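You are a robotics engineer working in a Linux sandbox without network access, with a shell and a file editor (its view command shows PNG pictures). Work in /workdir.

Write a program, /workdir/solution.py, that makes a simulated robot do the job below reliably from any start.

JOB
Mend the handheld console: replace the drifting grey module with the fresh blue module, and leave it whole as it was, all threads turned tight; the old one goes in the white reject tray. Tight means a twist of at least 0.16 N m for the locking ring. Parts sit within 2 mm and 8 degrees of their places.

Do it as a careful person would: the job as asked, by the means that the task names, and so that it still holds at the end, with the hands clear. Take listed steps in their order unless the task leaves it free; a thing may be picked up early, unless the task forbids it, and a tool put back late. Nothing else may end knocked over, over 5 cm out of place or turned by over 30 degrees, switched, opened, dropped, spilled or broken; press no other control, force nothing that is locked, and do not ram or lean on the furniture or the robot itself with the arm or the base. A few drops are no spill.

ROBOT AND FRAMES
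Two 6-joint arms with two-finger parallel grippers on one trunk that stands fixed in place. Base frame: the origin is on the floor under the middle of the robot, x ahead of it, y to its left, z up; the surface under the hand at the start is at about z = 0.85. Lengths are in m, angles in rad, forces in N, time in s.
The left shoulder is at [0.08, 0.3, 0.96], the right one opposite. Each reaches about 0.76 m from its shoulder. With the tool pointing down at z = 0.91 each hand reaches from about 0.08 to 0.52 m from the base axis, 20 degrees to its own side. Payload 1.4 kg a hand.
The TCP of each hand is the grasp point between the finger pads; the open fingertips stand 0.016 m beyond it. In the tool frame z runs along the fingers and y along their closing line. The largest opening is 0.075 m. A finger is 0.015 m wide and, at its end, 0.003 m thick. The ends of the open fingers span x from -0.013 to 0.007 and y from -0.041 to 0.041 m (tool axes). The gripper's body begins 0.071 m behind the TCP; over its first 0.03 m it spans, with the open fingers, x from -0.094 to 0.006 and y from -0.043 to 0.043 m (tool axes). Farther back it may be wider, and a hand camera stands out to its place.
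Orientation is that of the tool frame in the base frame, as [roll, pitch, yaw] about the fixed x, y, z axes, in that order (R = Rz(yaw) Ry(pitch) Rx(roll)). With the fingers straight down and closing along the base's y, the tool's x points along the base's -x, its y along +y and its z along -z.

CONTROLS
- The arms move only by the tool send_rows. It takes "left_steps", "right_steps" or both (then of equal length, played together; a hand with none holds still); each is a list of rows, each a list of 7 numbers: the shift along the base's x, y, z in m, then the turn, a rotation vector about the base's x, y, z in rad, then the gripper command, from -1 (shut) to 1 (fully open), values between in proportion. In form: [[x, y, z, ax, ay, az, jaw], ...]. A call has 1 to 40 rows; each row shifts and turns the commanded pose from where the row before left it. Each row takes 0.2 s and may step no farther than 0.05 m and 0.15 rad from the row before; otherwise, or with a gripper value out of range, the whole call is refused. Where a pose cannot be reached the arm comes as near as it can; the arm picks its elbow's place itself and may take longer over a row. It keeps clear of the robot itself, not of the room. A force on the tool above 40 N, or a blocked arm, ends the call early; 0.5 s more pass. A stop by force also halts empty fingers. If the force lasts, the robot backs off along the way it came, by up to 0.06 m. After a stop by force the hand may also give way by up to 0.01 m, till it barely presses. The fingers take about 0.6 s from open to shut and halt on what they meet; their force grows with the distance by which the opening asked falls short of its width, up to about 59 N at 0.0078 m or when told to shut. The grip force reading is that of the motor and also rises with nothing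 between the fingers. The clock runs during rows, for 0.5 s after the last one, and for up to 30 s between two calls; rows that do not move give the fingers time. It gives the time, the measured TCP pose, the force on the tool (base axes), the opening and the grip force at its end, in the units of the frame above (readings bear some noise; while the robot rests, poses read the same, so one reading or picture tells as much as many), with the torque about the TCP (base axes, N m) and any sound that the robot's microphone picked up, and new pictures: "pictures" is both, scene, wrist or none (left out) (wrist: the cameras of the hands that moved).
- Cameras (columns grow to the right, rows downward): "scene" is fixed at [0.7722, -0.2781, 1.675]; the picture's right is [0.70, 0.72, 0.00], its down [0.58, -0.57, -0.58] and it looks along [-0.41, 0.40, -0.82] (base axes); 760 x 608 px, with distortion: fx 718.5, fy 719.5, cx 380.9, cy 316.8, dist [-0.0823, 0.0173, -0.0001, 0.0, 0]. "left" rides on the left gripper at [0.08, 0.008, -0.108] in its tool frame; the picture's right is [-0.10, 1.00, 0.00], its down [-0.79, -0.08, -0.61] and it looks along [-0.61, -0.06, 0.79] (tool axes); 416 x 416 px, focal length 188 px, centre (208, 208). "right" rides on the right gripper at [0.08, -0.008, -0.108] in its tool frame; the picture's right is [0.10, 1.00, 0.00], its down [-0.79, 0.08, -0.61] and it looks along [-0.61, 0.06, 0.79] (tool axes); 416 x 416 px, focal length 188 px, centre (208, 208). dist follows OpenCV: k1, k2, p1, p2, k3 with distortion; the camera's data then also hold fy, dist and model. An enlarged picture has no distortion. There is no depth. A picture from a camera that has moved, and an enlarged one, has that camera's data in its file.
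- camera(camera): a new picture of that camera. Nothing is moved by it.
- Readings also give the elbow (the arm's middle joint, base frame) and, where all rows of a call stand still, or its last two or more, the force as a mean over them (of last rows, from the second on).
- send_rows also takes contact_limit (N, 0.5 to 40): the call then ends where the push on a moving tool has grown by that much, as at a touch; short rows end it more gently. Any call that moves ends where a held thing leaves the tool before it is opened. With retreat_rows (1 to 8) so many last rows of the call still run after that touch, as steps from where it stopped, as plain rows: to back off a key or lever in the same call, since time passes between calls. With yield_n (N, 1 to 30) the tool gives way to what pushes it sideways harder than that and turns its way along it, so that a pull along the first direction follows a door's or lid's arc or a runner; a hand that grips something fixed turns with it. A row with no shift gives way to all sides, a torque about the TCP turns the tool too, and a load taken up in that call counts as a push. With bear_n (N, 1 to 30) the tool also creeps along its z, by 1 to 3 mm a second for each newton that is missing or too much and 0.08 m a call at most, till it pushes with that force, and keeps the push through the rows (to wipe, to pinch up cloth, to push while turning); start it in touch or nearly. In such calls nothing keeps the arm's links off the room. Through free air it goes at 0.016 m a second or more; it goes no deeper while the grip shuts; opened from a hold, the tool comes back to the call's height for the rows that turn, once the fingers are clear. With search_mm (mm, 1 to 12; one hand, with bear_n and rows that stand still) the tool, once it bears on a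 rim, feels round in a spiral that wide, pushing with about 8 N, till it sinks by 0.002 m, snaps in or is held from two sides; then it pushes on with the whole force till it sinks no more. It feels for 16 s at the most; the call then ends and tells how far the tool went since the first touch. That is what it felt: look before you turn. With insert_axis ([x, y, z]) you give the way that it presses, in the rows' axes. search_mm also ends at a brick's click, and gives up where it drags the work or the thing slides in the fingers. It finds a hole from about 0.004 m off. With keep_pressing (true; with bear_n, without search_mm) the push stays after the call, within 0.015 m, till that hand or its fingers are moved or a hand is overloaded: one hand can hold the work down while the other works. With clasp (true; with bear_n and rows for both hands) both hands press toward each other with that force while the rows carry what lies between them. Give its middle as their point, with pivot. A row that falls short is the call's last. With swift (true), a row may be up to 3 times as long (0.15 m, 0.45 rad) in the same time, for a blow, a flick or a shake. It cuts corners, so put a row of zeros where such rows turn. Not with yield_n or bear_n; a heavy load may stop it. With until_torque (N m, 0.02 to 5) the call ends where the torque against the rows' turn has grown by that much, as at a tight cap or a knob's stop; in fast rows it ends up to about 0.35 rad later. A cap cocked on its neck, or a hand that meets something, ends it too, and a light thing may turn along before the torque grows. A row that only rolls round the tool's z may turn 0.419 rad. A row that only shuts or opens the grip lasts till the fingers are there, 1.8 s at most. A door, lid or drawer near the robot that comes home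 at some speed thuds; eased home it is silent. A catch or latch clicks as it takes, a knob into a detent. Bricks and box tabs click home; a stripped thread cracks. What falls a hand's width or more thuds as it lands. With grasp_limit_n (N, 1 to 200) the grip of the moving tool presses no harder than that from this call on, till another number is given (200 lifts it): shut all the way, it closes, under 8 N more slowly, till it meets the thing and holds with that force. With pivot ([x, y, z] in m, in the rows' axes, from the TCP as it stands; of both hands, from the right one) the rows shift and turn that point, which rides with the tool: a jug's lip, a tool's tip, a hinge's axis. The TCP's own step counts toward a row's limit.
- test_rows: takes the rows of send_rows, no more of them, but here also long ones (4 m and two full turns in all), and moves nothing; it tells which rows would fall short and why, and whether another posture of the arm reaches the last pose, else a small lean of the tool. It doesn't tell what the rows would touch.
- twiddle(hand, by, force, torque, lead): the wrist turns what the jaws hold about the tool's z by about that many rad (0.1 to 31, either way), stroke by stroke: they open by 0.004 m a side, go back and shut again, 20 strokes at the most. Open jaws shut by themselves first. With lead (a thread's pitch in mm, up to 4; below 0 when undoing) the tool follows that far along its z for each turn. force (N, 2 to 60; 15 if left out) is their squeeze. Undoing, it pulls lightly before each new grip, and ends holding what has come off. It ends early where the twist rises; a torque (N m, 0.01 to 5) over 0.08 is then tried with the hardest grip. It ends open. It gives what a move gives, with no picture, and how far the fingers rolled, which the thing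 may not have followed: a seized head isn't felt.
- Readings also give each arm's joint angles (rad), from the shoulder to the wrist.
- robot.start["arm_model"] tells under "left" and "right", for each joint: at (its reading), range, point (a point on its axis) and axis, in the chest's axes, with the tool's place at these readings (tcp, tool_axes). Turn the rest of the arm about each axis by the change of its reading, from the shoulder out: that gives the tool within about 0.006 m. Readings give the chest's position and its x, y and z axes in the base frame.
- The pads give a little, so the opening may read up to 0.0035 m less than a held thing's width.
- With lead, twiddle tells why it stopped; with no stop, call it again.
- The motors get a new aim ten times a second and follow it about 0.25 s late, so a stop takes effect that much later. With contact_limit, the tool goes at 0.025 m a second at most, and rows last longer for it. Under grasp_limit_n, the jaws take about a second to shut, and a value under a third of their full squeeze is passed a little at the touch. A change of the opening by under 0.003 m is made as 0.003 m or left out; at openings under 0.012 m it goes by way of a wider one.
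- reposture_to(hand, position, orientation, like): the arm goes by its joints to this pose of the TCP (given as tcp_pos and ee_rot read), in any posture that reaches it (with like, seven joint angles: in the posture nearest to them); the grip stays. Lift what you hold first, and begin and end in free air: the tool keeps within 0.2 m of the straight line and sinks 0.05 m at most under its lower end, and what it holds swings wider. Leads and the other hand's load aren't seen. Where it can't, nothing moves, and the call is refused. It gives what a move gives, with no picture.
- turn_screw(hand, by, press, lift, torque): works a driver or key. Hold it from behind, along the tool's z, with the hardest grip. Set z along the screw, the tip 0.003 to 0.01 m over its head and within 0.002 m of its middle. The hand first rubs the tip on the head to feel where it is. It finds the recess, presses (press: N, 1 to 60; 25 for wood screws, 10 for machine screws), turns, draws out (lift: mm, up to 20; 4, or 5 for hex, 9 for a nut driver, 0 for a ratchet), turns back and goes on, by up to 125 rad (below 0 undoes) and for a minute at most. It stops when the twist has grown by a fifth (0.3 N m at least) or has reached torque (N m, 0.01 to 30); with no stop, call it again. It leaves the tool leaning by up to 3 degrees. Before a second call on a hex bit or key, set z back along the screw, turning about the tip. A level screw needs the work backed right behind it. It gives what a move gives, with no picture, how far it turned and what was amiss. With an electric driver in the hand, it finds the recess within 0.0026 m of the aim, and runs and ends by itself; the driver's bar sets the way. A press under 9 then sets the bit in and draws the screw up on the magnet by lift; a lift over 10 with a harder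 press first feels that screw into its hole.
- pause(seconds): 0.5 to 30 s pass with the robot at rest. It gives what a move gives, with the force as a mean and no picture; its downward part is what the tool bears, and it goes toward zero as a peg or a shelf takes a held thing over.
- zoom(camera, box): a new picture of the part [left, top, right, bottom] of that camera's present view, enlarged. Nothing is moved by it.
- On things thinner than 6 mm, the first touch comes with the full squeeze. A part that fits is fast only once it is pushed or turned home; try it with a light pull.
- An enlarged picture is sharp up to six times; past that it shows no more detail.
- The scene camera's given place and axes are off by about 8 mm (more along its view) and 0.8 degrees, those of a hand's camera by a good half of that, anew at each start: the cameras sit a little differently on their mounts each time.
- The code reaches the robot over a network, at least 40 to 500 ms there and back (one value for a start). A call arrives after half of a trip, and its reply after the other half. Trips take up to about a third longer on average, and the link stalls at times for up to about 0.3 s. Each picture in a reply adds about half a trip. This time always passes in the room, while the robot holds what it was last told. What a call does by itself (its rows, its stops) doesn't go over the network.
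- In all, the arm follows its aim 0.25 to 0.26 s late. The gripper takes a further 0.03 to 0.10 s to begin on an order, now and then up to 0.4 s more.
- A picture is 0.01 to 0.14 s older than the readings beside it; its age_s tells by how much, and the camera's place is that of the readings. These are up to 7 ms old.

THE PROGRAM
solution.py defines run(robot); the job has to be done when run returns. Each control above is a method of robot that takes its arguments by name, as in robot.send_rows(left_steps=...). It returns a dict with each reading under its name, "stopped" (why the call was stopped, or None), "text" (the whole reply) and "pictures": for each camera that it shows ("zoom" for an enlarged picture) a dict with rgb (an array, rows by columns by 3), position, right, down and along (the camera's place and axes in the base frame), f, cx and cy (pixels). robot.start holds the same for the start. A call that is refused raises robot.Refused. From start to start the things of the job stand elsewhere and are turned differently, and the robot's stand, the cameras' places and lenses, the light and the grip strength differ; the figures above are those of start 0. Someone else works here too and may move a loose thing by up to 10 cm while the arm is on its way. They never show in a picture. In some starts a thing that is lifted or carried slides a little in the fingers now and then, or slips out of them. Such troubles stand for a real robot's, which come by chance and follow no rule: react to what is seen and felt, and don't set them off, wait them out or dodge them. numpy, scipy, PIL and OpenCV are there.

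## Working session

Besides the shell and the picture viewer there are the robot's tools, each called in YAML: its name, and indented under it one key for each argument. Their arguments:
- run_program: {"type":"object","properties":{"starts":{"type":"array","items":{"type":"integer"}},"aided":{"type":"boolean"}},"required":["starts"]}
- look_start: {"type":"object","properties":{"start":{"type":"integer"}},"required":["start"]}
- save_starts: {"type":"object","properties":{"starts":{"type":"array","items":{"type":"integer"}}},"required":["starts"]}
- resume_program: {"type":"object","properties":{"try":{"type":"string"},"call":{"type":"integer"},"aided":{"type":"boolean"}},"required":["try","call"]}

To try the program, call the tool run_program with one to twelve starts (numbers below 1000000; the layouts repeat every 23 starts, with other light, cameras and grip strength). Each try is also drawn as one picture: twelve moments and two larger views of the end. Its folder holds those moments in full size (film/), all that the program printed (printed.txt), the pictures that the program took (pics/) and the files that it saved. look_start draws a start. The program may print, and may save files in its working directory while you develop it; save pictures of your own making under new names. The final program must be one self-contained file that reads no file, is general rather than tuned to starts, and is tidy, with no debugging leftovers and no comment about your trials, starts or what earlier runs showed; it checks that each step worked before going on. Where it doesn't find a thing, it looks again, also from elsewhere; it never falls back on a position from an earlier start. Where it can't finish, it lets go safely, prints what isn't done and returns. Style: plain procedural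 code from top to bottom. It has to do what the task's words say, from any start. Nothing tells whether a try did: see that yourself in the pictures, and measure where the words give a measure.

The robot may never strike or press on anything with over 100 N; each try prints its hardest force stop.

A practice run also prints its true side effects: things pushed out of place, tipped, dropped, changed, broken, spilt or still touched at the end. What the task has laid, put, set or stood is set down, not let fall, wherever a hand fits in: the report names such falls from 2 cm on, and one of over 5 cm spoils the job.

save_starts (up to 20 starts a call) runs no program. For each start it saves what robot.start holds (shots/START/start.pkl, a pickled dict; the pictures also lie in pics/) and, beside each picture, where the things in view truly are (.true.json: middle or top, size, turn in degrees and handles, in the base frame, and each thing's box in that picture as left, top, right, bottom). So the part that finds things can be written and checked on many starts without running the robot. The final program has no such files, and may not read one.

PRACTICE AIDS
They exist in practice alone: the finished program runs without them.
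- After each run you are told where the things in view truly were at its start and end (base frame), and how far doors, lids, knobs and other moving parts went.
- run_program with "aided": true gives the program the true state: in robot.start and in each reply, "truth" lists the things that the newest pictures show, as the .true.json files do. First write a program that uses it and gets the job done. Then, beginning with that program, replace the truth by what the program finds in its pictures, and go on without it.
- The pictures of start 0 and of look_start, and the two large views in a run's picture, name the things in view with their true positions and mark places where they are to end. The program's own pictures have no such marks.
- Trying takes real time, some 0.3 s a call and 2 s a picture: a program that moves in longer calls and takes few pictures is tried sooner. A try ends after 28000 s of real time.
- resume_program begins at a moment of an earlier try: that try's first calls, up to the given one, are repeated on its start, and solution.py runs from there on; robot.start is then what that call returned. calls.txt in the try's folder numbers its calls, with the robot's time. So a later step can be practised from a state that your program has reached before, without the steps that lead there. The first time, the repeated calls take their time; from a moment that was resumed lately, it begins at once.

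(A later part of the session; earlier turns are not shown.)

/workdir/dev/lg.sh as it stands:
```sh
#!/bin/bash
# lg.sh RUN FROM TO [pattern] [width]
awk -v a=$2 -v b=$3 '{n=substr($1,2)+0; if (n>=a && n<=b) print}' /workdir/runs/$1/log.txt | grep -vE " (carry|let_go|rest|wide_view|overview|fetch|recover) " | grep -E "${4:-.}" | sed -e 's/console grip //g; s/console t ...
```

run_program:
  starts: [4,9,14,2,3,5]
  aided: true

```text
start 4: the program ran to its end; ended at 141 s after 79 calls; force stops 0; side effects: none; picture: runs/042_start4/film.png
truly, at the start (base frame, m): fresh blue module middle [0.559, 0.213, 0.861], turned 93.0 degrees; console grip cover middle [0.47, 0.211, 0.874], turned -90.0 degrees; console thumb cap middle [0.482, 0.211, 0.887], turned -90.0 degrees; white reject tray top [0.46, -0.085, 0.854], turned -90.0 degrees; spares tray middle [0.46, 0.325, 0.853], turned -90.0 degrees; handheld console middle [0.47, 0.12, 0.873], turned -90.0 degrees; white reject tray middle [0.46, -0.085, 0.853], turned -90.0 degrees; sponge middle [0.65, 0.27, 0.866]; rubber stamp middle [0.665, 0.435, 0.889], turned -90.0 degrees; board brush middle [0.645, -0.1, 0.867], turned -10.0 degrees; repair ticket middle [0.637, 0.55, 0.85], turned -90.0 degrees; new joystick module middle [0.746, 0.26, 0.863], turned -90.0 degrees; new joystick module middle [0.746, 0.222, 0.863], turned -90.0 degrees; flux-stained main board middle [0.663, 0.05, 0.854], turned -90.0 degrees; new joystick module middle [0.746, 0.184, 0.863], turned -90.0 degrees; scrap tray middle [0.77, 0.35, 0.867], turned -90.0 degrees
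truly, at the end (base frame, m): fresh blue module middle [0.559, 0.213, 0.861], turned 93.0 degrees; console grip cover middle [0.472, 0.21, 0.874], turned -90.0 degrees; console thumb cap middle [0.484, 0.21, 0.887], turned -90.0 degrees; white reject tray top [0.46, -0.085, 0.854], turned -90.0 degrees; spares tray middle [0.46, 0.325, 0.853], turned -90.0 degrees; handheld console middle [0.473, 0.119, 0.873], turned -90.0 degrees; white reject tray middle [0.46, -0.085, 0.853], turned -90.0 degrees; sponge middle [0.65, 0.27, 0.866]; rubber stamp middle [0.665, 0.435, 0.889], turned -90.0 degrees; board brush middle [0.645, -0.1, 0.867], turned -10.0 degrees; repair ticket middle [0.637, 0.55, 0.85], turned -90.0 degrees; new joystick module middle [0.746, 0.26, 0.863], turned -90.0 degrees; new joystick module middle [0.746, 0.222, 0.863], turned -90.0 degrees; flux-stained main board middle [0.663, 0.05, 0.854], turned -90.0 degrees; new joystick module middle [0.746, 0.184, 0.863], turned -90.0 degrees; scrap tray middle [0.77, 0.35, 0.867], turned -90.0 degrees
truly, parts that move: tweezers leg turns from 0 (shut) to 4 (open) degrees: -0 at the start, -0 to -0 on the way, -0 at the end
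Stopped because stopped in row 8 (right hand): the arm was blocked (hand on something outside); the commanded pose is now the measured one. Not done: take off the thumb cap; take off the grip cover; take off the locking ring; take off the grey module; put the grey module in the reject tray; put on the blue module; put on the locking ring; tighten the locking ring; put on the grip cover; put on the thumb cap
clock 141 calls 79 cpu 16 ['stopped in row 8 (right hand): the arm was blocked (hand on something outside); the commanded pose is now the measured one@37', 'stopped in row 8 (right hand): the arm was blocked (hand on something outside); the commanded pose is now the measured one@45', 'stopped in row 8 (right hand): the arm was blocked (hand on something outside); the commanded pose is now the measured one@53', 'stopped in row 8 (right hand): the arm was blocked (hand on something outside); the commanded pose is now the measured one@61', 'stopped in row 8 (right hand): the arm was blocked (hand on something outside); the commanded pose is now the measured one@69', 'stopped in row 8 (right hand): the arm was blocked (hand on something outside); the commanded pose is now the measured one@77']

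start 9: the program ran to its end; ended at 583 s after 328 calls; force stops 0; side effects: none; picture: runs/042_start9/film.png
truly, at the start (base frame, m): fresh blue module middle [0.508, 0.242, 0.861], turned 58.0 degrees; console grip cover middle [0.42, 0.061, 0.874], turned -90.0 degrees; console thumb cap middle [0.432, 0.061, 0.887], turned -90.0 degrees; white reject tray top [0.41, -0.235, 0.854], turned -90.0 degrees; white reject tray middle [0.41, -0.235, 0.853], turned -90.0 degrees; spares tray middle [0.41, 0.175, 0.853], turned -90.0 degrees; board brush middle [0.595, -0.25, 0.867], turned -10.0 degrees; repair ticket middle [0.587, 0.4, 0.85], turned -90.0 degrees; rubber stamp middle [0.615, 0.285, 0.889], turned -90.0 degrees; handheld console middle [0.42, -0.03, 0.873], turned -90.0 degrees; sponge middle [0.6, 0.12, 0.866]; flux-stained main board middle [0.613, -0.1, 0.854], turned -90.0 degrees; ink pad middle [0.7, 0.395, 0.858], turned -90.0 degrees; board tray middle [0.655, -0.1, 0.856], turned -90.0 degrees; scrap tray middle [0.72, 0.2, 0.867], turned -90.0 degrees; new joystick module middle [0.696, 0.11, 0.863], turned -90.0 degrees
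truly, at the end (base frame, m): fresh blue module middle [0.427, 0.059, 0.875], turned -89.0 degrees; locking ring middle [0.427, 0.06, 0.872], turned -37.0 degrees; console grip cover middle [0.415, 0.06, 0.874], turned -90.0 degrees; console thumb cap middle [0.427, 0.06, 0.887], turned -92.0 degrees; drifting grey module middle [0.411, -0.235, 0.865], turned -89.0 degrees; white reject tray top [0.41, -0.235, 0.854], turned -90.0 degrees; white reject tray middle [0.41, -0.235, 0.853], turned -90.0 degrees; spares tray middle [0.41, 0.175, 0.853], turned -90.0 degrees; board brush middle [0.595, -0.25, 0.867], turned -10.0 degrees; repair ticket middle [0.587, 0.4, 0.85], turned -90.0 degrees; rubber stamp middle [0.615, 0.285, 0.889], turned -90.0 degrees; handheld console middle [0.416, -0.031, 0.873], turned -90.0 degrees; sponge middle [0.6, 0.12, 0.866]; flux-stained main board middle [0.613, -0.1, 0.854], turned -90.0 degrees; ink pad middle [0.7, 0.395, 0.858], turned -90.0 degrees; board tray middle [0.655, -0.1, 0.856], turned -90.0 degrees
clock 583 calls 328 cpu 24 []

start 14: the program ran to its end; ended at 616 s after 308 calls; force stops 0; side effects: none; picture: runs/042_start14/film.png
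truly, at the start (base frame, m): fresh blue module middle [0.33, -0.135, 0.861], turned -86.0 degrees; console grip cover middle [0.42, 0.111, 0.874], turned -90.0 degrees; console thumb cap middle [0.432, 0.111, 0.887], turned -90.0 degrees; white reject tray top [0.41, -0.185, 0.854], turned -90.0 degrees; spares tray middle [0.41, 0.225, 0.853], turned -90.0 degrees; white reject tray middle [0.41, -0.185, 0.853], turned -90.0 degrees; rubber stamp middle [0.615, 0.335, 0.889], turned -90.0 degrees; board brush middle [0.595, -0.2, 0.867], turned -10.0 degrees; sponge middle [0.6, 0.17, 0.866]; repair ticket middle [0.587, 0.45, 0.85], turned -90.0 degrees; handheld console middle [0.42, 0.02, 0.873], turned -90.0 degrees; ink pad middle [0.7, 0.445, 0.858], turned -90.0 degrees; scrap tray middle [0.72, 0.25, 0.867], turned -90.0 degrees; flux-stained main board middle [0.613, -0.05, 0.854], turned -90.0 degrees; new joystick module middle [0.696, 0.16, 0.863], turned -90.0 degrees; new joystick module middle [0.696, 0.122, 0.863], turned -90.0 degrees
truly, at the end (base frame, m): fresh blue module middle [0.429, 0.109, 0.875], turned -90.0 degrees; locking ring middle [0.429, 0.11, 0.872], turned -121.0 degrees; console grip cover middle [0.417, 0.11, 0.874], turned -90.0 degrees; console thumb cap middle [0.429, 0.11, 0.887], turned -82.0 degrees; drifting grey module middle [0.412, -0.186, 0.865], turned -90.0 degrees; white reject tray top [0.41, -0.185, 0.854], turned -90.0 degrees; spares tray middle [0.41, 0.225, 0.853], turned -90.0 degrees; white reject tray middle [0.41, -0.185, 0.853], turned -90.0 degrees; rubber stamp middle [0.615, 0.335, 0.889], turned -90.0 degrees; board brush middle [0.595, -0.2, 0.867], turned -10.0 degrees; sponge middle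 [0.6, 0.17, 0.866]; handheld console middle [0.417, 0.019, 0.873], turned -90.0 degrees; flux-stained main board middle [0.613, -0.05, 0.854], turned -90.0 degrees; scrap tray middle [0.72, 0.25, 0.867], turned -90.0 degrees; new joystick module middle [0.696, 0.16, 0.863], turned -90.0 degrees; new joystick module middle [0.696, 0.122, 0.863], turned -90.0 degrees
clock 616 calls 308 cpu 22 []

start 2: the program ran to its end; ended at 401 s after 209 calls; force stops 0; side effects: handheld is still touched; handheld ring is still touched; picture: runs/042_start2/film.png
truly, at the start (base frame, m): fresh blue module middle [0.445, 0.32, 0.861], turned 119.0 degrees; console grip cover middle [0.47, 0.111, 0.874], turned -90.0 degrees; console thumb cap middle [0.482, 0.111, 0.887], turned -90.0 degrees; white reject tray top [0.46, -0.185, 0.854], turned -90.0 degrees; spares tray middle [0.46, 0.225, 0.853], turned -90.0 degrees; white reject tray middle [0.46, -0.185, 0.853], turned -90.0 degrees; board brush middle [0.645, -0.2, 0.867], turned -10.0 degrees; rubber stamp middle [0.665, 0.335, 0.889], turned -90.0 degrees; sponge middle [0.65, 0.17, 0.866]; repair ticket middle [0.637, 0.45, 0.85], turned -90.0 degrees; handheld console middle [0.47, 0.02, 0.873], turned -90.0 degrees; flux-stained main board middle [0.663, -0.05, 0.854], turned -90.0 degrees; ink pad middle [0.75, 0.445, 0.858], turned -90.0 degrees; scrap tray middle [0.77, 0.25, 0.867], turned -90.0 degrees; board tray middle [0.705, -0.05, 0.856], turned -90.0 degrees; parts tray middle [0.77, 0.12, 0.861], turned -90.0 degrees
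truly, at the end (base frame, m): fresh blue module middle [0.48, 0.11, 0.875], turned -89.0 degrees; locking ring middle [0.54, 0.243, 0.859], turned 55.0 degrees; console grip cover middle [0.51, 0.381, 0.86], turned -90.0 degrees; console thumb cap middle [0.505, 0.312, 0.859], turned -90.0 degrees; drifting grey module middle [0.46, -0.185, 0.865], turned -89.0 degrees; white reject tray top [0.46, -0.185, 0.854], turned -90.0 degrees; handheld console middle [0.469, 0.02, 0.873], turned -90.0 degrees; spares tray middle [0.46, 0.225, 0.853], turned -90.0 degrees; sponge middle [0.65, 0.17, 0.866]; rubber stamp middle [0.665, 0.335, 0.889], turned -90.0 degrees; white reject tray middle [0.46, -0.185, 0.853], turned -90.0 degrees; flux-stained main board middle [0.663, -0.05, 0.854], turned -90.0 degrees; repair ticket middle [0.637, 0.45, 0.85], turned -90.0 degrees; scrap tray middle [0.77, 0.25, 0.867], turned -90.0 degrees; board tray middle [0.705, -0.05, 0.856], turned -90.0 degrees; board brush middle [0.645, -0.2, 0.867], turned -10.0 degrees
Stopped because the left hand cannot reach [0.564 0.241 0.92 ]. Not done: put on the locking ring; tighten the locking ring; put on the grip cover; put on the thumb cap
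recent call last):
  File "solution.py", line 1457, in run
    _run(spy)
    ~~~~^^^^^
  File "solution.py", line 1327, in run
    rest(arm)
    ~~~~^^^^^
  File "solution.py", line 1388, in outer
    out = inner(*a, **k)
  File "solution.py", line 688, in rest
    travel(arm, pose)
    ~~~~~~^^^^^^^^^^^
  File "solution.py", line 1388, in outer
    out = inner(*a, **k)
  File "solution.py", line 672, in travel
    steer(arm, goals + [reach(arm, goal)], 0.025, **options)
    ~~~~~^^^^^^^^^^^^^^^^^^^^^^^^^^^^^^^^^^^^^^^^^^^^^^^^^^^
  File "solution.py", line 559, in steer
    play(arm, path + [last], opening)
    ~~~~^^^^^^^^^^^^^^^^^^^^^^^^^^^^^
  File "solution.py", line 513, in play
    raise Trouble(reply["stopped"] or f"a pose was out of the {arm['name']} hand's reach")
<run_path>.Trouble: stopped in row 10 (left hand): the arm was blocked; the commanded pose is now the measured one

clock 401 calls 209 cpu 22 ['the fingers did not shut on the locking ring@196', 'the left hand cannot reach [0.564 0.242 0.92 ]@204', 'the left hand cannot reach [0.564 0.242 0.92 ]@205', 'the left hand cannot reach [0.564 0.242 0.92 ]@206', 'the left hand cannot reach [0.564 0.242 0.92 ]@207', 'the left hand cannot reach [0.564 0.241 0.92 ]@208', 'stopped in row 10 (left hand): the arm was blocked; the commanded pose is now the measured one@209']

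start 3: the program ran to its end; ended at 591 s after 328 calls; force stops 0; side effects: none; picture: runs/042_start3/film.png
truly, at the start (base frame, m): fresh blue module middle [0.513, 0.059, 0.861], turned -11.0 degrees; console grip cover middle [0.42, 0.161, 0.874], turned -90.0 degrees; console thumb cap middle [0.432, 0.161, 0.887], turned -90.0 degrees; white reject tray top [0.41, -0.135, 0.854], turned -90.0 degrees; spares tray middle [0.41, 0.275, 0.853], turned -90.0 degrees; white reject tray middle [0.41, -0.135, 0.853], turned -90.0 degrees; sponge middle [0.6, 0.22, 0.866]; rubber stamp middle [0.615, 0.385, 0.889], turned -90.0 degrees; board brush middle [0.595, -0.15, 0.867], turned -10.0 degrees; handheld console middle [0.42, 0.07, 0.873], turned -90.0 degrees; repair ticket middle [0.587, 0.5, 0.85], turned -90.0 degrees; new joystick module middle [0.696, 0.21, 0.863], turned -90.0 degrees; scrap tray middle [0.72, 0.3, 0.867], turned -90.0 degrees; new joystick module middle [0.696, 0.172, 0.863], turned -90.0 degrees; worn joystick module middle [0.723, 0.283, 0.863], turned -50.0 degrees; worn joystick module middle [0.723, 0.322, 0.863], turned -90.0 degrees
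truly, at the end (base frame, m): fresh blue module middle [0.431, 0.159, 0.875], turned -90.0 degrees; locking ring middle [0.431, 0.16, 0.872], turned -132.0 degrees; console grip cover middle [0.419, 0.16, 0.874], turned -90.0 degrees; console thumb cap middle [0.431, 0.16, 0.887], turned -80.0 degrees; drifting grey module middle [0.412, -0.135, 0.865], turned -89.0 degrees; white reject tray top [0.41, -0.135, 0.854], turned -90.0 degrees; spares tray middle [0.41, 0.275, 0.853], turned -90.0 degrees; white reject tray middle [0.41, -0.135, 0.853], turned -90.0 degrees; sponge middle [0.6, 0.22, 0.866]; rubber stamp middle [0.615, 0.385, 0.889], turned -90.0 degrees; handheld console middle [0.419, 0.069, 0.873], turned -90.0 degrees; board brush middle [0.595, -0.15, 0.867], turned -10.0 degrees; repair ticket middle [0.587, 0.5, 0.85], turned -90.0 degrees; new joystick module middle [0.696, 0.21, 0.863], turned -90.0 degrees; scrap tray middle [0.72, 0.3, 0.867], turned -90.0 degrees; worn joystick module middle [0.723, 0.322, 0.863], turned -90.0 degrees
clock 591 calls 328 cpu 25 []

start 5: the program ran to its end; ended at 407 s after 218 calls; force stops 0; side effects: none; picture: runs/042_start5/film.png
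truly, at the start (base frame, m): fresh blue module middle [0.453, 0.316, 0.861], turned -101.0 degrees; console grip cover middle [0.42, 0.111, 0.874], turned -90.0 degrees; console thumb cap middle [0.432, 0.111, 0.887], turned -90.0 degrees; white reject tray top [0.41, -0.185, 0.854], turned -90.0 degrees; spares tray middle [0.41, 0.225, 0.853], turned -90.0 degrees; white reject tray middle [0.41, -0.185, 0.853], turned -90.0 degrees; rubber stamp middle [0.615, 0.335, 0.889], turned -90.0 degrees; board brush middle [0.595, -0.2, 0.867], turned -10.0 degrees; sponge middle [0.6, 0.17, 0.866]; handheld console middle [0.42, 0.02, 0.873], turned -90.0 degrees; flux-stained main board middle [0.613, -0.05, 0.854], turned -90.0 degrees; board tray middle [0.655, -0.05, 0.856], turned -90.0 degrees; new joystick module middle [0.696, 0.084, 0.863], turned -90.0 degrees; parts tray middle [0.72, 0.12, 0.861], turned -90.0 degrees; new thumb cap middle [0.742, 0.16, 0.861], turned -90.0 degrees; new thumb cap middle [0.742, 0.122, 0.861], turned -90.0 degrees
truly, at the end (base frame, m): fresh blue module middle [0.431, 0.11, 0.875], turned -90.0 degrees; locking ring middle [0.465, 0.262, 0.858], turned 40.0 degrees; console grip cover middle [0.469, 0.312, 0.86], turned -88.0 degrees; console thumb cap middle [0.401, 0.303, 0.858], turned -71.0 degrees; drifting grey module middle [0.409, -0.187, 0.865], turned -90.0 degrees; white reject tray top [0.41, -0.185, 0.854], turned -90.0 degrees; spares tray middle [0.408, 0.206, 0.853], turned -104.0 degrees; white reject tray middle [0.41, -0.185, 0.853], turned -90.0 degrees; rubber stamp middle [0.615, 0.335, 0.889], turned -90.0 degrees; board brush middle [0.595, -0.2, 0.867], turned -10.0 degrees; repair ticket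 middle [0.587, 0.45, 0.85], turned -90.0 degrees; sponge middle [0.6, 0.17, 0.866]; handheld console middle [0.419, 0.02, 0.873], turned -90.0 degrees; ink pad middle [0.7, 0.445, 0.858], turned -90.0 degrees; scrap tray middle [0.72, 0.25, 0.867], turned -90.0 degrees; flux-stained main board middle [0.613, -0.05, 0.854], turned -90.0 degrees
Stopped because the locking ring was not where it had been. Not done: put on the locking ring; tighten the locking ring; put on the grip cover; put on the thumb cap
clock 407 calls 218 cpu 22 ['the locking ring was not where it had been@182', 'the fingers did not shut on the locking ring@192', 'the fingers did not shut on the locking ring@198', 'the fingers did not shut on the locking ring@204', 'the fingers did not shut on the locking ring@210', 'the locking ring was not where it had been@214']
```

```bash
cd /workdir && dev/lg.sh 042_start4 30 38 "" 170; sed -n '/^3[3-7] /p' runs/042_start4/forces.txt; echo; dev/lg.sh 042_start2 188 204 "" 200; echo; dev/lg.sh 042_start2 90 110 "locate|see_in|set_down" 200
```

```text
[30 56] rec#12 RIGHT_GRIP q=0.91 (461.5 24.8 864.8 | -0.4 -0.1 -0.1) d(-0.1 0.7 0.8 | -0.4 -0.1 0.1)
[30 56] calibrate right (460.7 24.1 864.0 | 0.0 0.0 -0.3) offs [-0. 0.013 0.009 0.091 0.032 -0.019] mount (-3.7 -0.0 2.9 | 0.4 -0.0 -0.0)
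[30 56] ==== STEP 1 take off the thumb cap | blue module [559, 213, 861] y93.0 t0; cover [470, 211, 874] y-90.0 t0; cap [482, 211, 887] y-90.0 t0; console [470, 120, 873]
[31 60] travel l pads [463.9 389.2 984.6] w 74.9 F -1.4 err (0.3 -0.9 -0.3 | -0.1 0.3 -0.2)
[32 60] wide_view
[33 64] travel r pads [466. 92.5 922.7] w 0.0 F -0.1 err (0.5 0.3 -0.3 | 0.0 -0.2 -0.0)
[34 64] fit#13 RIGHT_GRIP q=0.93 (471.6 26.7 864.1 | 0.4 0.1 -0.5) d(-0.3 0.5 0.1 | 0.4 0.1 -0.0)
[34 64] look_at_console (473.4 208.2 864.0 | 0.0 0.0 -0.5) cover [470, 211, 874] y-90.0 t0; cap [482, 211, 887] y-90.0 t0; console [470, 120, 873] y-90.0 t0
[35 66] move r pads [463.3 91.9 893.6] w 0.0 F -0.7 err (-2.1 -0.3 0.6 | -0.1 0.1 0.0)
[37 70] >> stopped in row 8 (right hand): the arm was blocked (hand on something outside); the commanded pose is now the measured one stopped in row 8 (right hand): the a
[37 70] !! TROUBLE in hold_console : stopped in row 8 (right hand): the arm was blocked (hand on something outside); the commanded pose is now the measured one | blue mod
33 63.7 r 14 l F[-0.7, 0.4, -0.3] T[-0.03, -0.02, -0.01] w74.9 g0 r F[2.4, 2.6, -0.1] T[0.02, -0.01, -0.01] w0.0 g37
35 65.6 r 5 l F[-1.1, 0.4, -0.9] T[-0.03, -0.02, -0.02] w74.9 g0 r F[-3.3, -1.8, -0.7] T[0.05, -0.03, 0.02] w0.0 g37
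36 67.5 r 7 l F[-0.7, 0.4, -0.6] T[-0.03, 0.02, -0.01] w74.9 g0 r F[-0.8, -2.0, 0.7] T[0.03, 0.0, 0.0] w0.0 g38
37 70.2 r 8 l F[-0.4, -0.9, -0.3] T[-0.02, 0.01, 0.01] w74.9 g0 r F[-2.8, -2.4, 1.9] T[0.05, -0.01, 0.07] w0.0 g37

[188 366] slide_in h 2.0 rel (-1.5 0.0 2.0 | -0.2 0.1 -0.1)
[189 369] >> None heard: snap
[190 372] push_home True h 0.9
[192 374] ==== STEP 7 put on the locking ring | blue module [483, 111, 901] y-89.0 t1(old); cover [510, 381, 860] y-90.0 t0(old); cap [505, 312, 859] y-90.0 t0(old); console [469, 20, 873] y-90.0 t0(o
[193 379] travel l pads [563.3 253.6 901.3] w 64.8 F -1.1 err (-3.3 0.7 -1.9 | -0.1 0.2 -0.0)
[194 379] rec#43 lockingring q=0.77 (567.3 254.6 850.0 | 0.3 -0.2 3.1) d(0.7 1.8 0.3 | 0.3 -0.2 3.8)
[194 379] locate locking ring True (567.3 254.6 850.0 | 0.0 0.0 3.1) | locking ring [553, 253, 858] y55.0 t0
[195 381] move l pads [569.6 254.1 871.1] w 64.8 F -0.3 err (2.2 -0.5 7.5 | 0.0 -0.9 0.2)
[196 382] !! TROUBLE in take_hold : the fingers did not shut on the locking ring | blue module [480, 110, 875] y-89.0 t0(old); cover [510, 381, 860] y-90.0 t0(old); cap [505, 312, 859] y-90.0 t0(old);
[199 389] travel l pads [571. 254.6 908.3] w 64.5 F -1.2 err (3.6 -0.0 4.8 | 0.1 -0.8 -0.1)
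[200 389] rec#44 lockingring q=0.76 (569.2 241.4 849.8 | 0.1 -0.0 -0.6) d(2.0 -13.3 -0.2 | 0.1 -0.0 0.2)
[200 389] locate locking ring True (569.2 241.4 849.8 | 0.0 0.0 -0.6) | locking ring [555, 241, 858] y56.0 t0
[201 392] move l pads [570.1 241.8 867.6] w 64.5 F 0.7 err (0.7 0.4 4.3 | -0.0 -0.6 -0.0)
[202 393] take_hold l pads [569.4 241.7 866.6] w 44.1 F -0.2
[203 394] move l pads [567.9 241.4 875.4] w 44.1 F -1.7 err (-1.4 -0.2 -6.1 | -0.0 0.9 -0.1)
[204 394] fit#45 lockingring q=0.75 (566.3 240.2 858.3 | 0.4 1.3 -0.6) d(-1.4 -1.3 -3.7 | 0.5 0.6 0.1)
[204 394] see_in_hand True l pads [567.9 241.4 875.4] w 44.1 F -1.7 part (566.3 240.2 858.3 | 0.4 1.3 -0.6) hold (1.2 1.4 17.2 | -0.5 -14.6 -0.0) | locking ring [553, 241, 867] y55.0 t1
[204 394] !! TROUBLE in move : the left hand cannot reach [0.564 0.242 0.92 ] | blue module [480, 110, 875] y-89.0 t0; cover [510, 381, 860] y-90.0 t0; cap [505, 312, 859] y-90.0 t0; console [469, 20,

[110 221] see_in_hand True l pads [561.2 250.8 872.2] w 44.2 F -2.2 part (558.6 249.5 859.6 | 0.2 0.7 -1.6) hold (2.4 1.4 12.6 | 0.1 -14.2 -0.1) | locking ring [545, 248, 868] y54.0 t1
```

```bash
cd /workdir && dev/lg.sh 042_start5 30 180 "locate|set_down|STEP" 190;  dev/lg.sh 042_start5 180 200 "" 200
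```

```text
[30 60] ==== STEP 1 take off the thumb cap | blue module [453, 316, 861] y-101.0 t0; cover [420, 111, 874] y-90.0 t0; cap [432, 111, 887] y-90.0 t0; console [420, 20, 873] y-90.0 t0; locking
[48 92] locate thumb cap True (399.5 314.9 851.7 | 0.0 0.0 0.9) | cap [405, 312, 859] y-90.0 t0; 
[48 92] set_down (398.6 315.5 850.0 | 0.0 0.0 0.1)
[48 92] ==== STEP 2 take off the grip cover | blue module [453, 316, 861] y-101.0 t0; cover [420, 111, 874] y-90.0 t0; cap [405, 312, 859] y-90.0 t0; console [420, 20, 873] y-90.0 t0; lockin
[61 116] locate grip cover True (456.4 394.9 849.7 | 0.0 0.0 -0.4) | cover [449, 392, 860] y-91.0 t0
[61 116] set_down (455.2 394.9 850.0 | 0.0 0.0 -0.1)
[61 116] ==== STEP 3 take off the locking ring | blue module [453, 316, 861] y-101.0 t0; cover [449, 392, 860] y-91.0 t0; cap [405, 312, 859] y-90.0 t0; console [420, 20, 873] y-90.0 t0; loc
[114 222] locate locking ring True (510.1 299.9 850.7 | 0.0 0.0 2.2) | locking ring [514, 296, 858] y52.0 t0
[114 222] set_down (511.2 299.9 850.0 | 0.0 0.0 0.1)
[114 222] ==== STEP 4 take off the grey module | blue module [453, 316, 861] y-101.0 t0; cover [449, 392, 860] y-91.0 t0; cap [405, 312, 859] y-90.0 t0; console [420, 20, 873] y-90.0 t0; loc
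[138 272] locate grey module True (320.2 43.1 850.8 | 0.0 0.0 0.2) | blue module [453, 316, 861] y-101.0 t0; grey module [324, 41, 861] y-90.0 t0; 
[138 272] set_down (319.4 43.6 850.0 | 0.0 0.0 0.1)
[138 272] ==== STEP 5 put the grey module in the reject tray | blue module [453, 316, 861] y-101.0 t0; cover [449, 392, 860] y-91.0 t0; cap [405, 312, 859] y-90.0 t0; console [420, 20, 873] 
[143 284] locate grey module True (318.8 45.3 852.2 | 0.0 0.0 0.5) | blue module [453, 316, 861] y-101.0 t0; grey module [324, 41, 861] y-90.0 t0; 
[153 299] locate grey module True (405.5 -185.3 852.6 | 0.0 0.0 0.1) | blue module [453, 316, 861] y-101.0 t0; grey module [409, -187, 865] y-90.0 t0; 
[153 299] set_down (406.8 -184.4 854.0 | 0.0 0.0 0.0)
[156 302] locate grey module True (406.0 -185.3 852.4 | 0.0 0.0 0.2) | blue module [453, 316, 861] y-101.0 t0; grey module [409, -187, 865] y-90.0 t0; 
[156 302] ==== STEP 6 put on the blue module | blue module [453, 316, 861] y-101.0 t0; cover [449, 392, 860] y-91.0 t0; cap [405, 312, 859] y-90.0 t0; console [420, 20, 873] y-90.0 t0; locki
[160 305] locate blue module True (449.0 320.1 851.4 | 0.0 0.0 -11.3) | blue module [453, 316, 861] y-101.0 t0; grey module [409, -187, 865] y-90.0 t0; 
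[162 308] locate blue module True (446.7 321.0 851.1 | 0.0 0.0 -11.4) | blue module [453, 316, 861] y-101.0 t0; grey module [409, -187, 865] y-90.0 t0; 
[180 344] ==== STEP 7 put on the locking ring | blue module [436, 112, 904] y-89.0 t1(old); cover [449, 392, 860] y-91.0 t0(old); cap [405, 312, 859] y-90.0 t0(old); console [420, 20, 873] y
[180 344] ==== STEP 7 put on the locking ring | blue module [436, 112, 904] y-89.0 t1(old); cover [449, 392, 860] y-91.0 t0(old); cap [405, 312, 859] y-90.0 t0(old); console [420, 20, 873] y-90.0 t0(o
[181 349] travel l pads [508.9 299.1 904.2] w 64.7 F 0.0 err (-1.2 -0.7 0.1 | -0.1 0.3 -0.1)
[182 349] rec#39 lockingring q=0.00 (528.2 282.0 850.6 | -0.0 -0.0 0.3) d(18.1 -17.8 -0.1 | -0.0 -0.0 0.0)
[182 349] locate locking ring False (510.1 299.9 850.7 | 0.0 0.0 0.3) | locking ring [455, 330, 858] y49.0 t0
[185 352] overview
[185 352] hints locking ring [[0.568, 0.207, 0.856], [0.436, 0.323, 0.856], [0.588, -0.051, 0.856], [0.556, -0.227, 0.856], [0.336, -0.075, 0.856], [0.574, -0.459, 0.856]]
[186 354] travel l pads [406.8 320.6 984.8] w 74.8 F -0.9 err (0.3 -0.6 -0.2 | -0.0 0.1 0.0)
[187 354] wide_view
[187 354] hints locking ring [[0.598, -0.038, 0.856], [0.455, 0.336, 0.856]]
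[188 354] rec#40 lockingring q=0.88 (450.9 334.3 850.8 | -0.0 0.3 -0.2) d(-4.3 -1.2 0.8 | -0.0 0.3 -0.2)
[188 354] locate locking ring True (450.9 334.3 850.8 | 0.0 0.0 -0.2) | locking ring [455, 330, 858] y49.0 t0
[188 354] search ['locking ring'] None
[189 358] travel l pads [449.7 334.3 902.8] w 64.7 F -0.5 err (-1.1 0.0 -1.5 | -0.0 0.4 -0.0)
[190 358] rec#41 lockingring q=0.86 (450.4 333.7 850.8 | 0.0 0.5 -0.2) d(-0.5 -0.6 0.0 | 0.0 0.5 -0.5)
[190 358] locate locking ring True (450.4 333.7 850.8 | 0.0 0.0 -0.2) | locking ring [455, 330, 858] y49.0 t0
[191 360] move l pads [450.1 334.9 875.3] w 64.7 F 6.2 err (-0.4 1.1 11.0 | 0.2 -0.2 0.3)
[192 361] !! TROUBLE in take_hold : the fingers did not shut on the locking ring | blue module [431, 110, 875] y-90.0 t0(old); cover [449, 392, 860] y-91.0 t0(old); cap [405, 312, 859] y-90.0 t0(old);
[195 367] travel l pads [450.8 333.8 900.4] w 64.7 F -0.1 err (0.4 0.0 -3.9 | -0.1 0.2 0.2)
[196 367] rec#42 lockingring q=0.87 (448.2 330.3 850.7 | 0.0 0.6 -1.1) d(-2.2 -3.4 -0.1 | 0.0 0.6 -1.4)
[196 367] locate locking ring True (448.2 330.3 850.7 | 0.0 0.0 -1.1) | locking ring [453, 327, 858] y49.0 t0
[197 369] move l pads [449.3 332.2 875.1] w 64.7 F 5.9 err (1.0 1.8 10.8 | 0.6 -0.5 0.1)
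[198 370] !! TROUBLE in take_hold : the fingers did not shut on the locking ring | blue module [431, 110, 875] y-90.0 t0(old); cover [449, 383, 860] y-89.0 t0(old); cap [405, 312, 859] y-90.0 t0(old);
```

```bash
cd /workdir; ls; wc -l dev/src/*.py; cat dev/build.sh
```

```text
__pycache__
dev
pics
runs
shots
solution.py
start0
   69 dev/src/10_geom.py
   38 dev/src/20_solids.py
   51 dev/src/25_parts.py
  217 dev/src/30_fit.py
  227 dev/src/40_arm.py
  249 dev/src/50_look.py
  249 dev/src/60_handle.py
  180 dev/src/70_parts.py
   47 dev/src/80_run.py
 1327 total
#!/bin/bash
# usage: build.sh [experiment.py]   (none: final program)
cd /workdir
if [ -z "$1" ]; then cat dev/src/*.py > solution.py; else cat dev/src/*.py dev/overlay.py "$@" > solution.py; fi
python3 -m py_compile solution.py && wc -l solution.py
```

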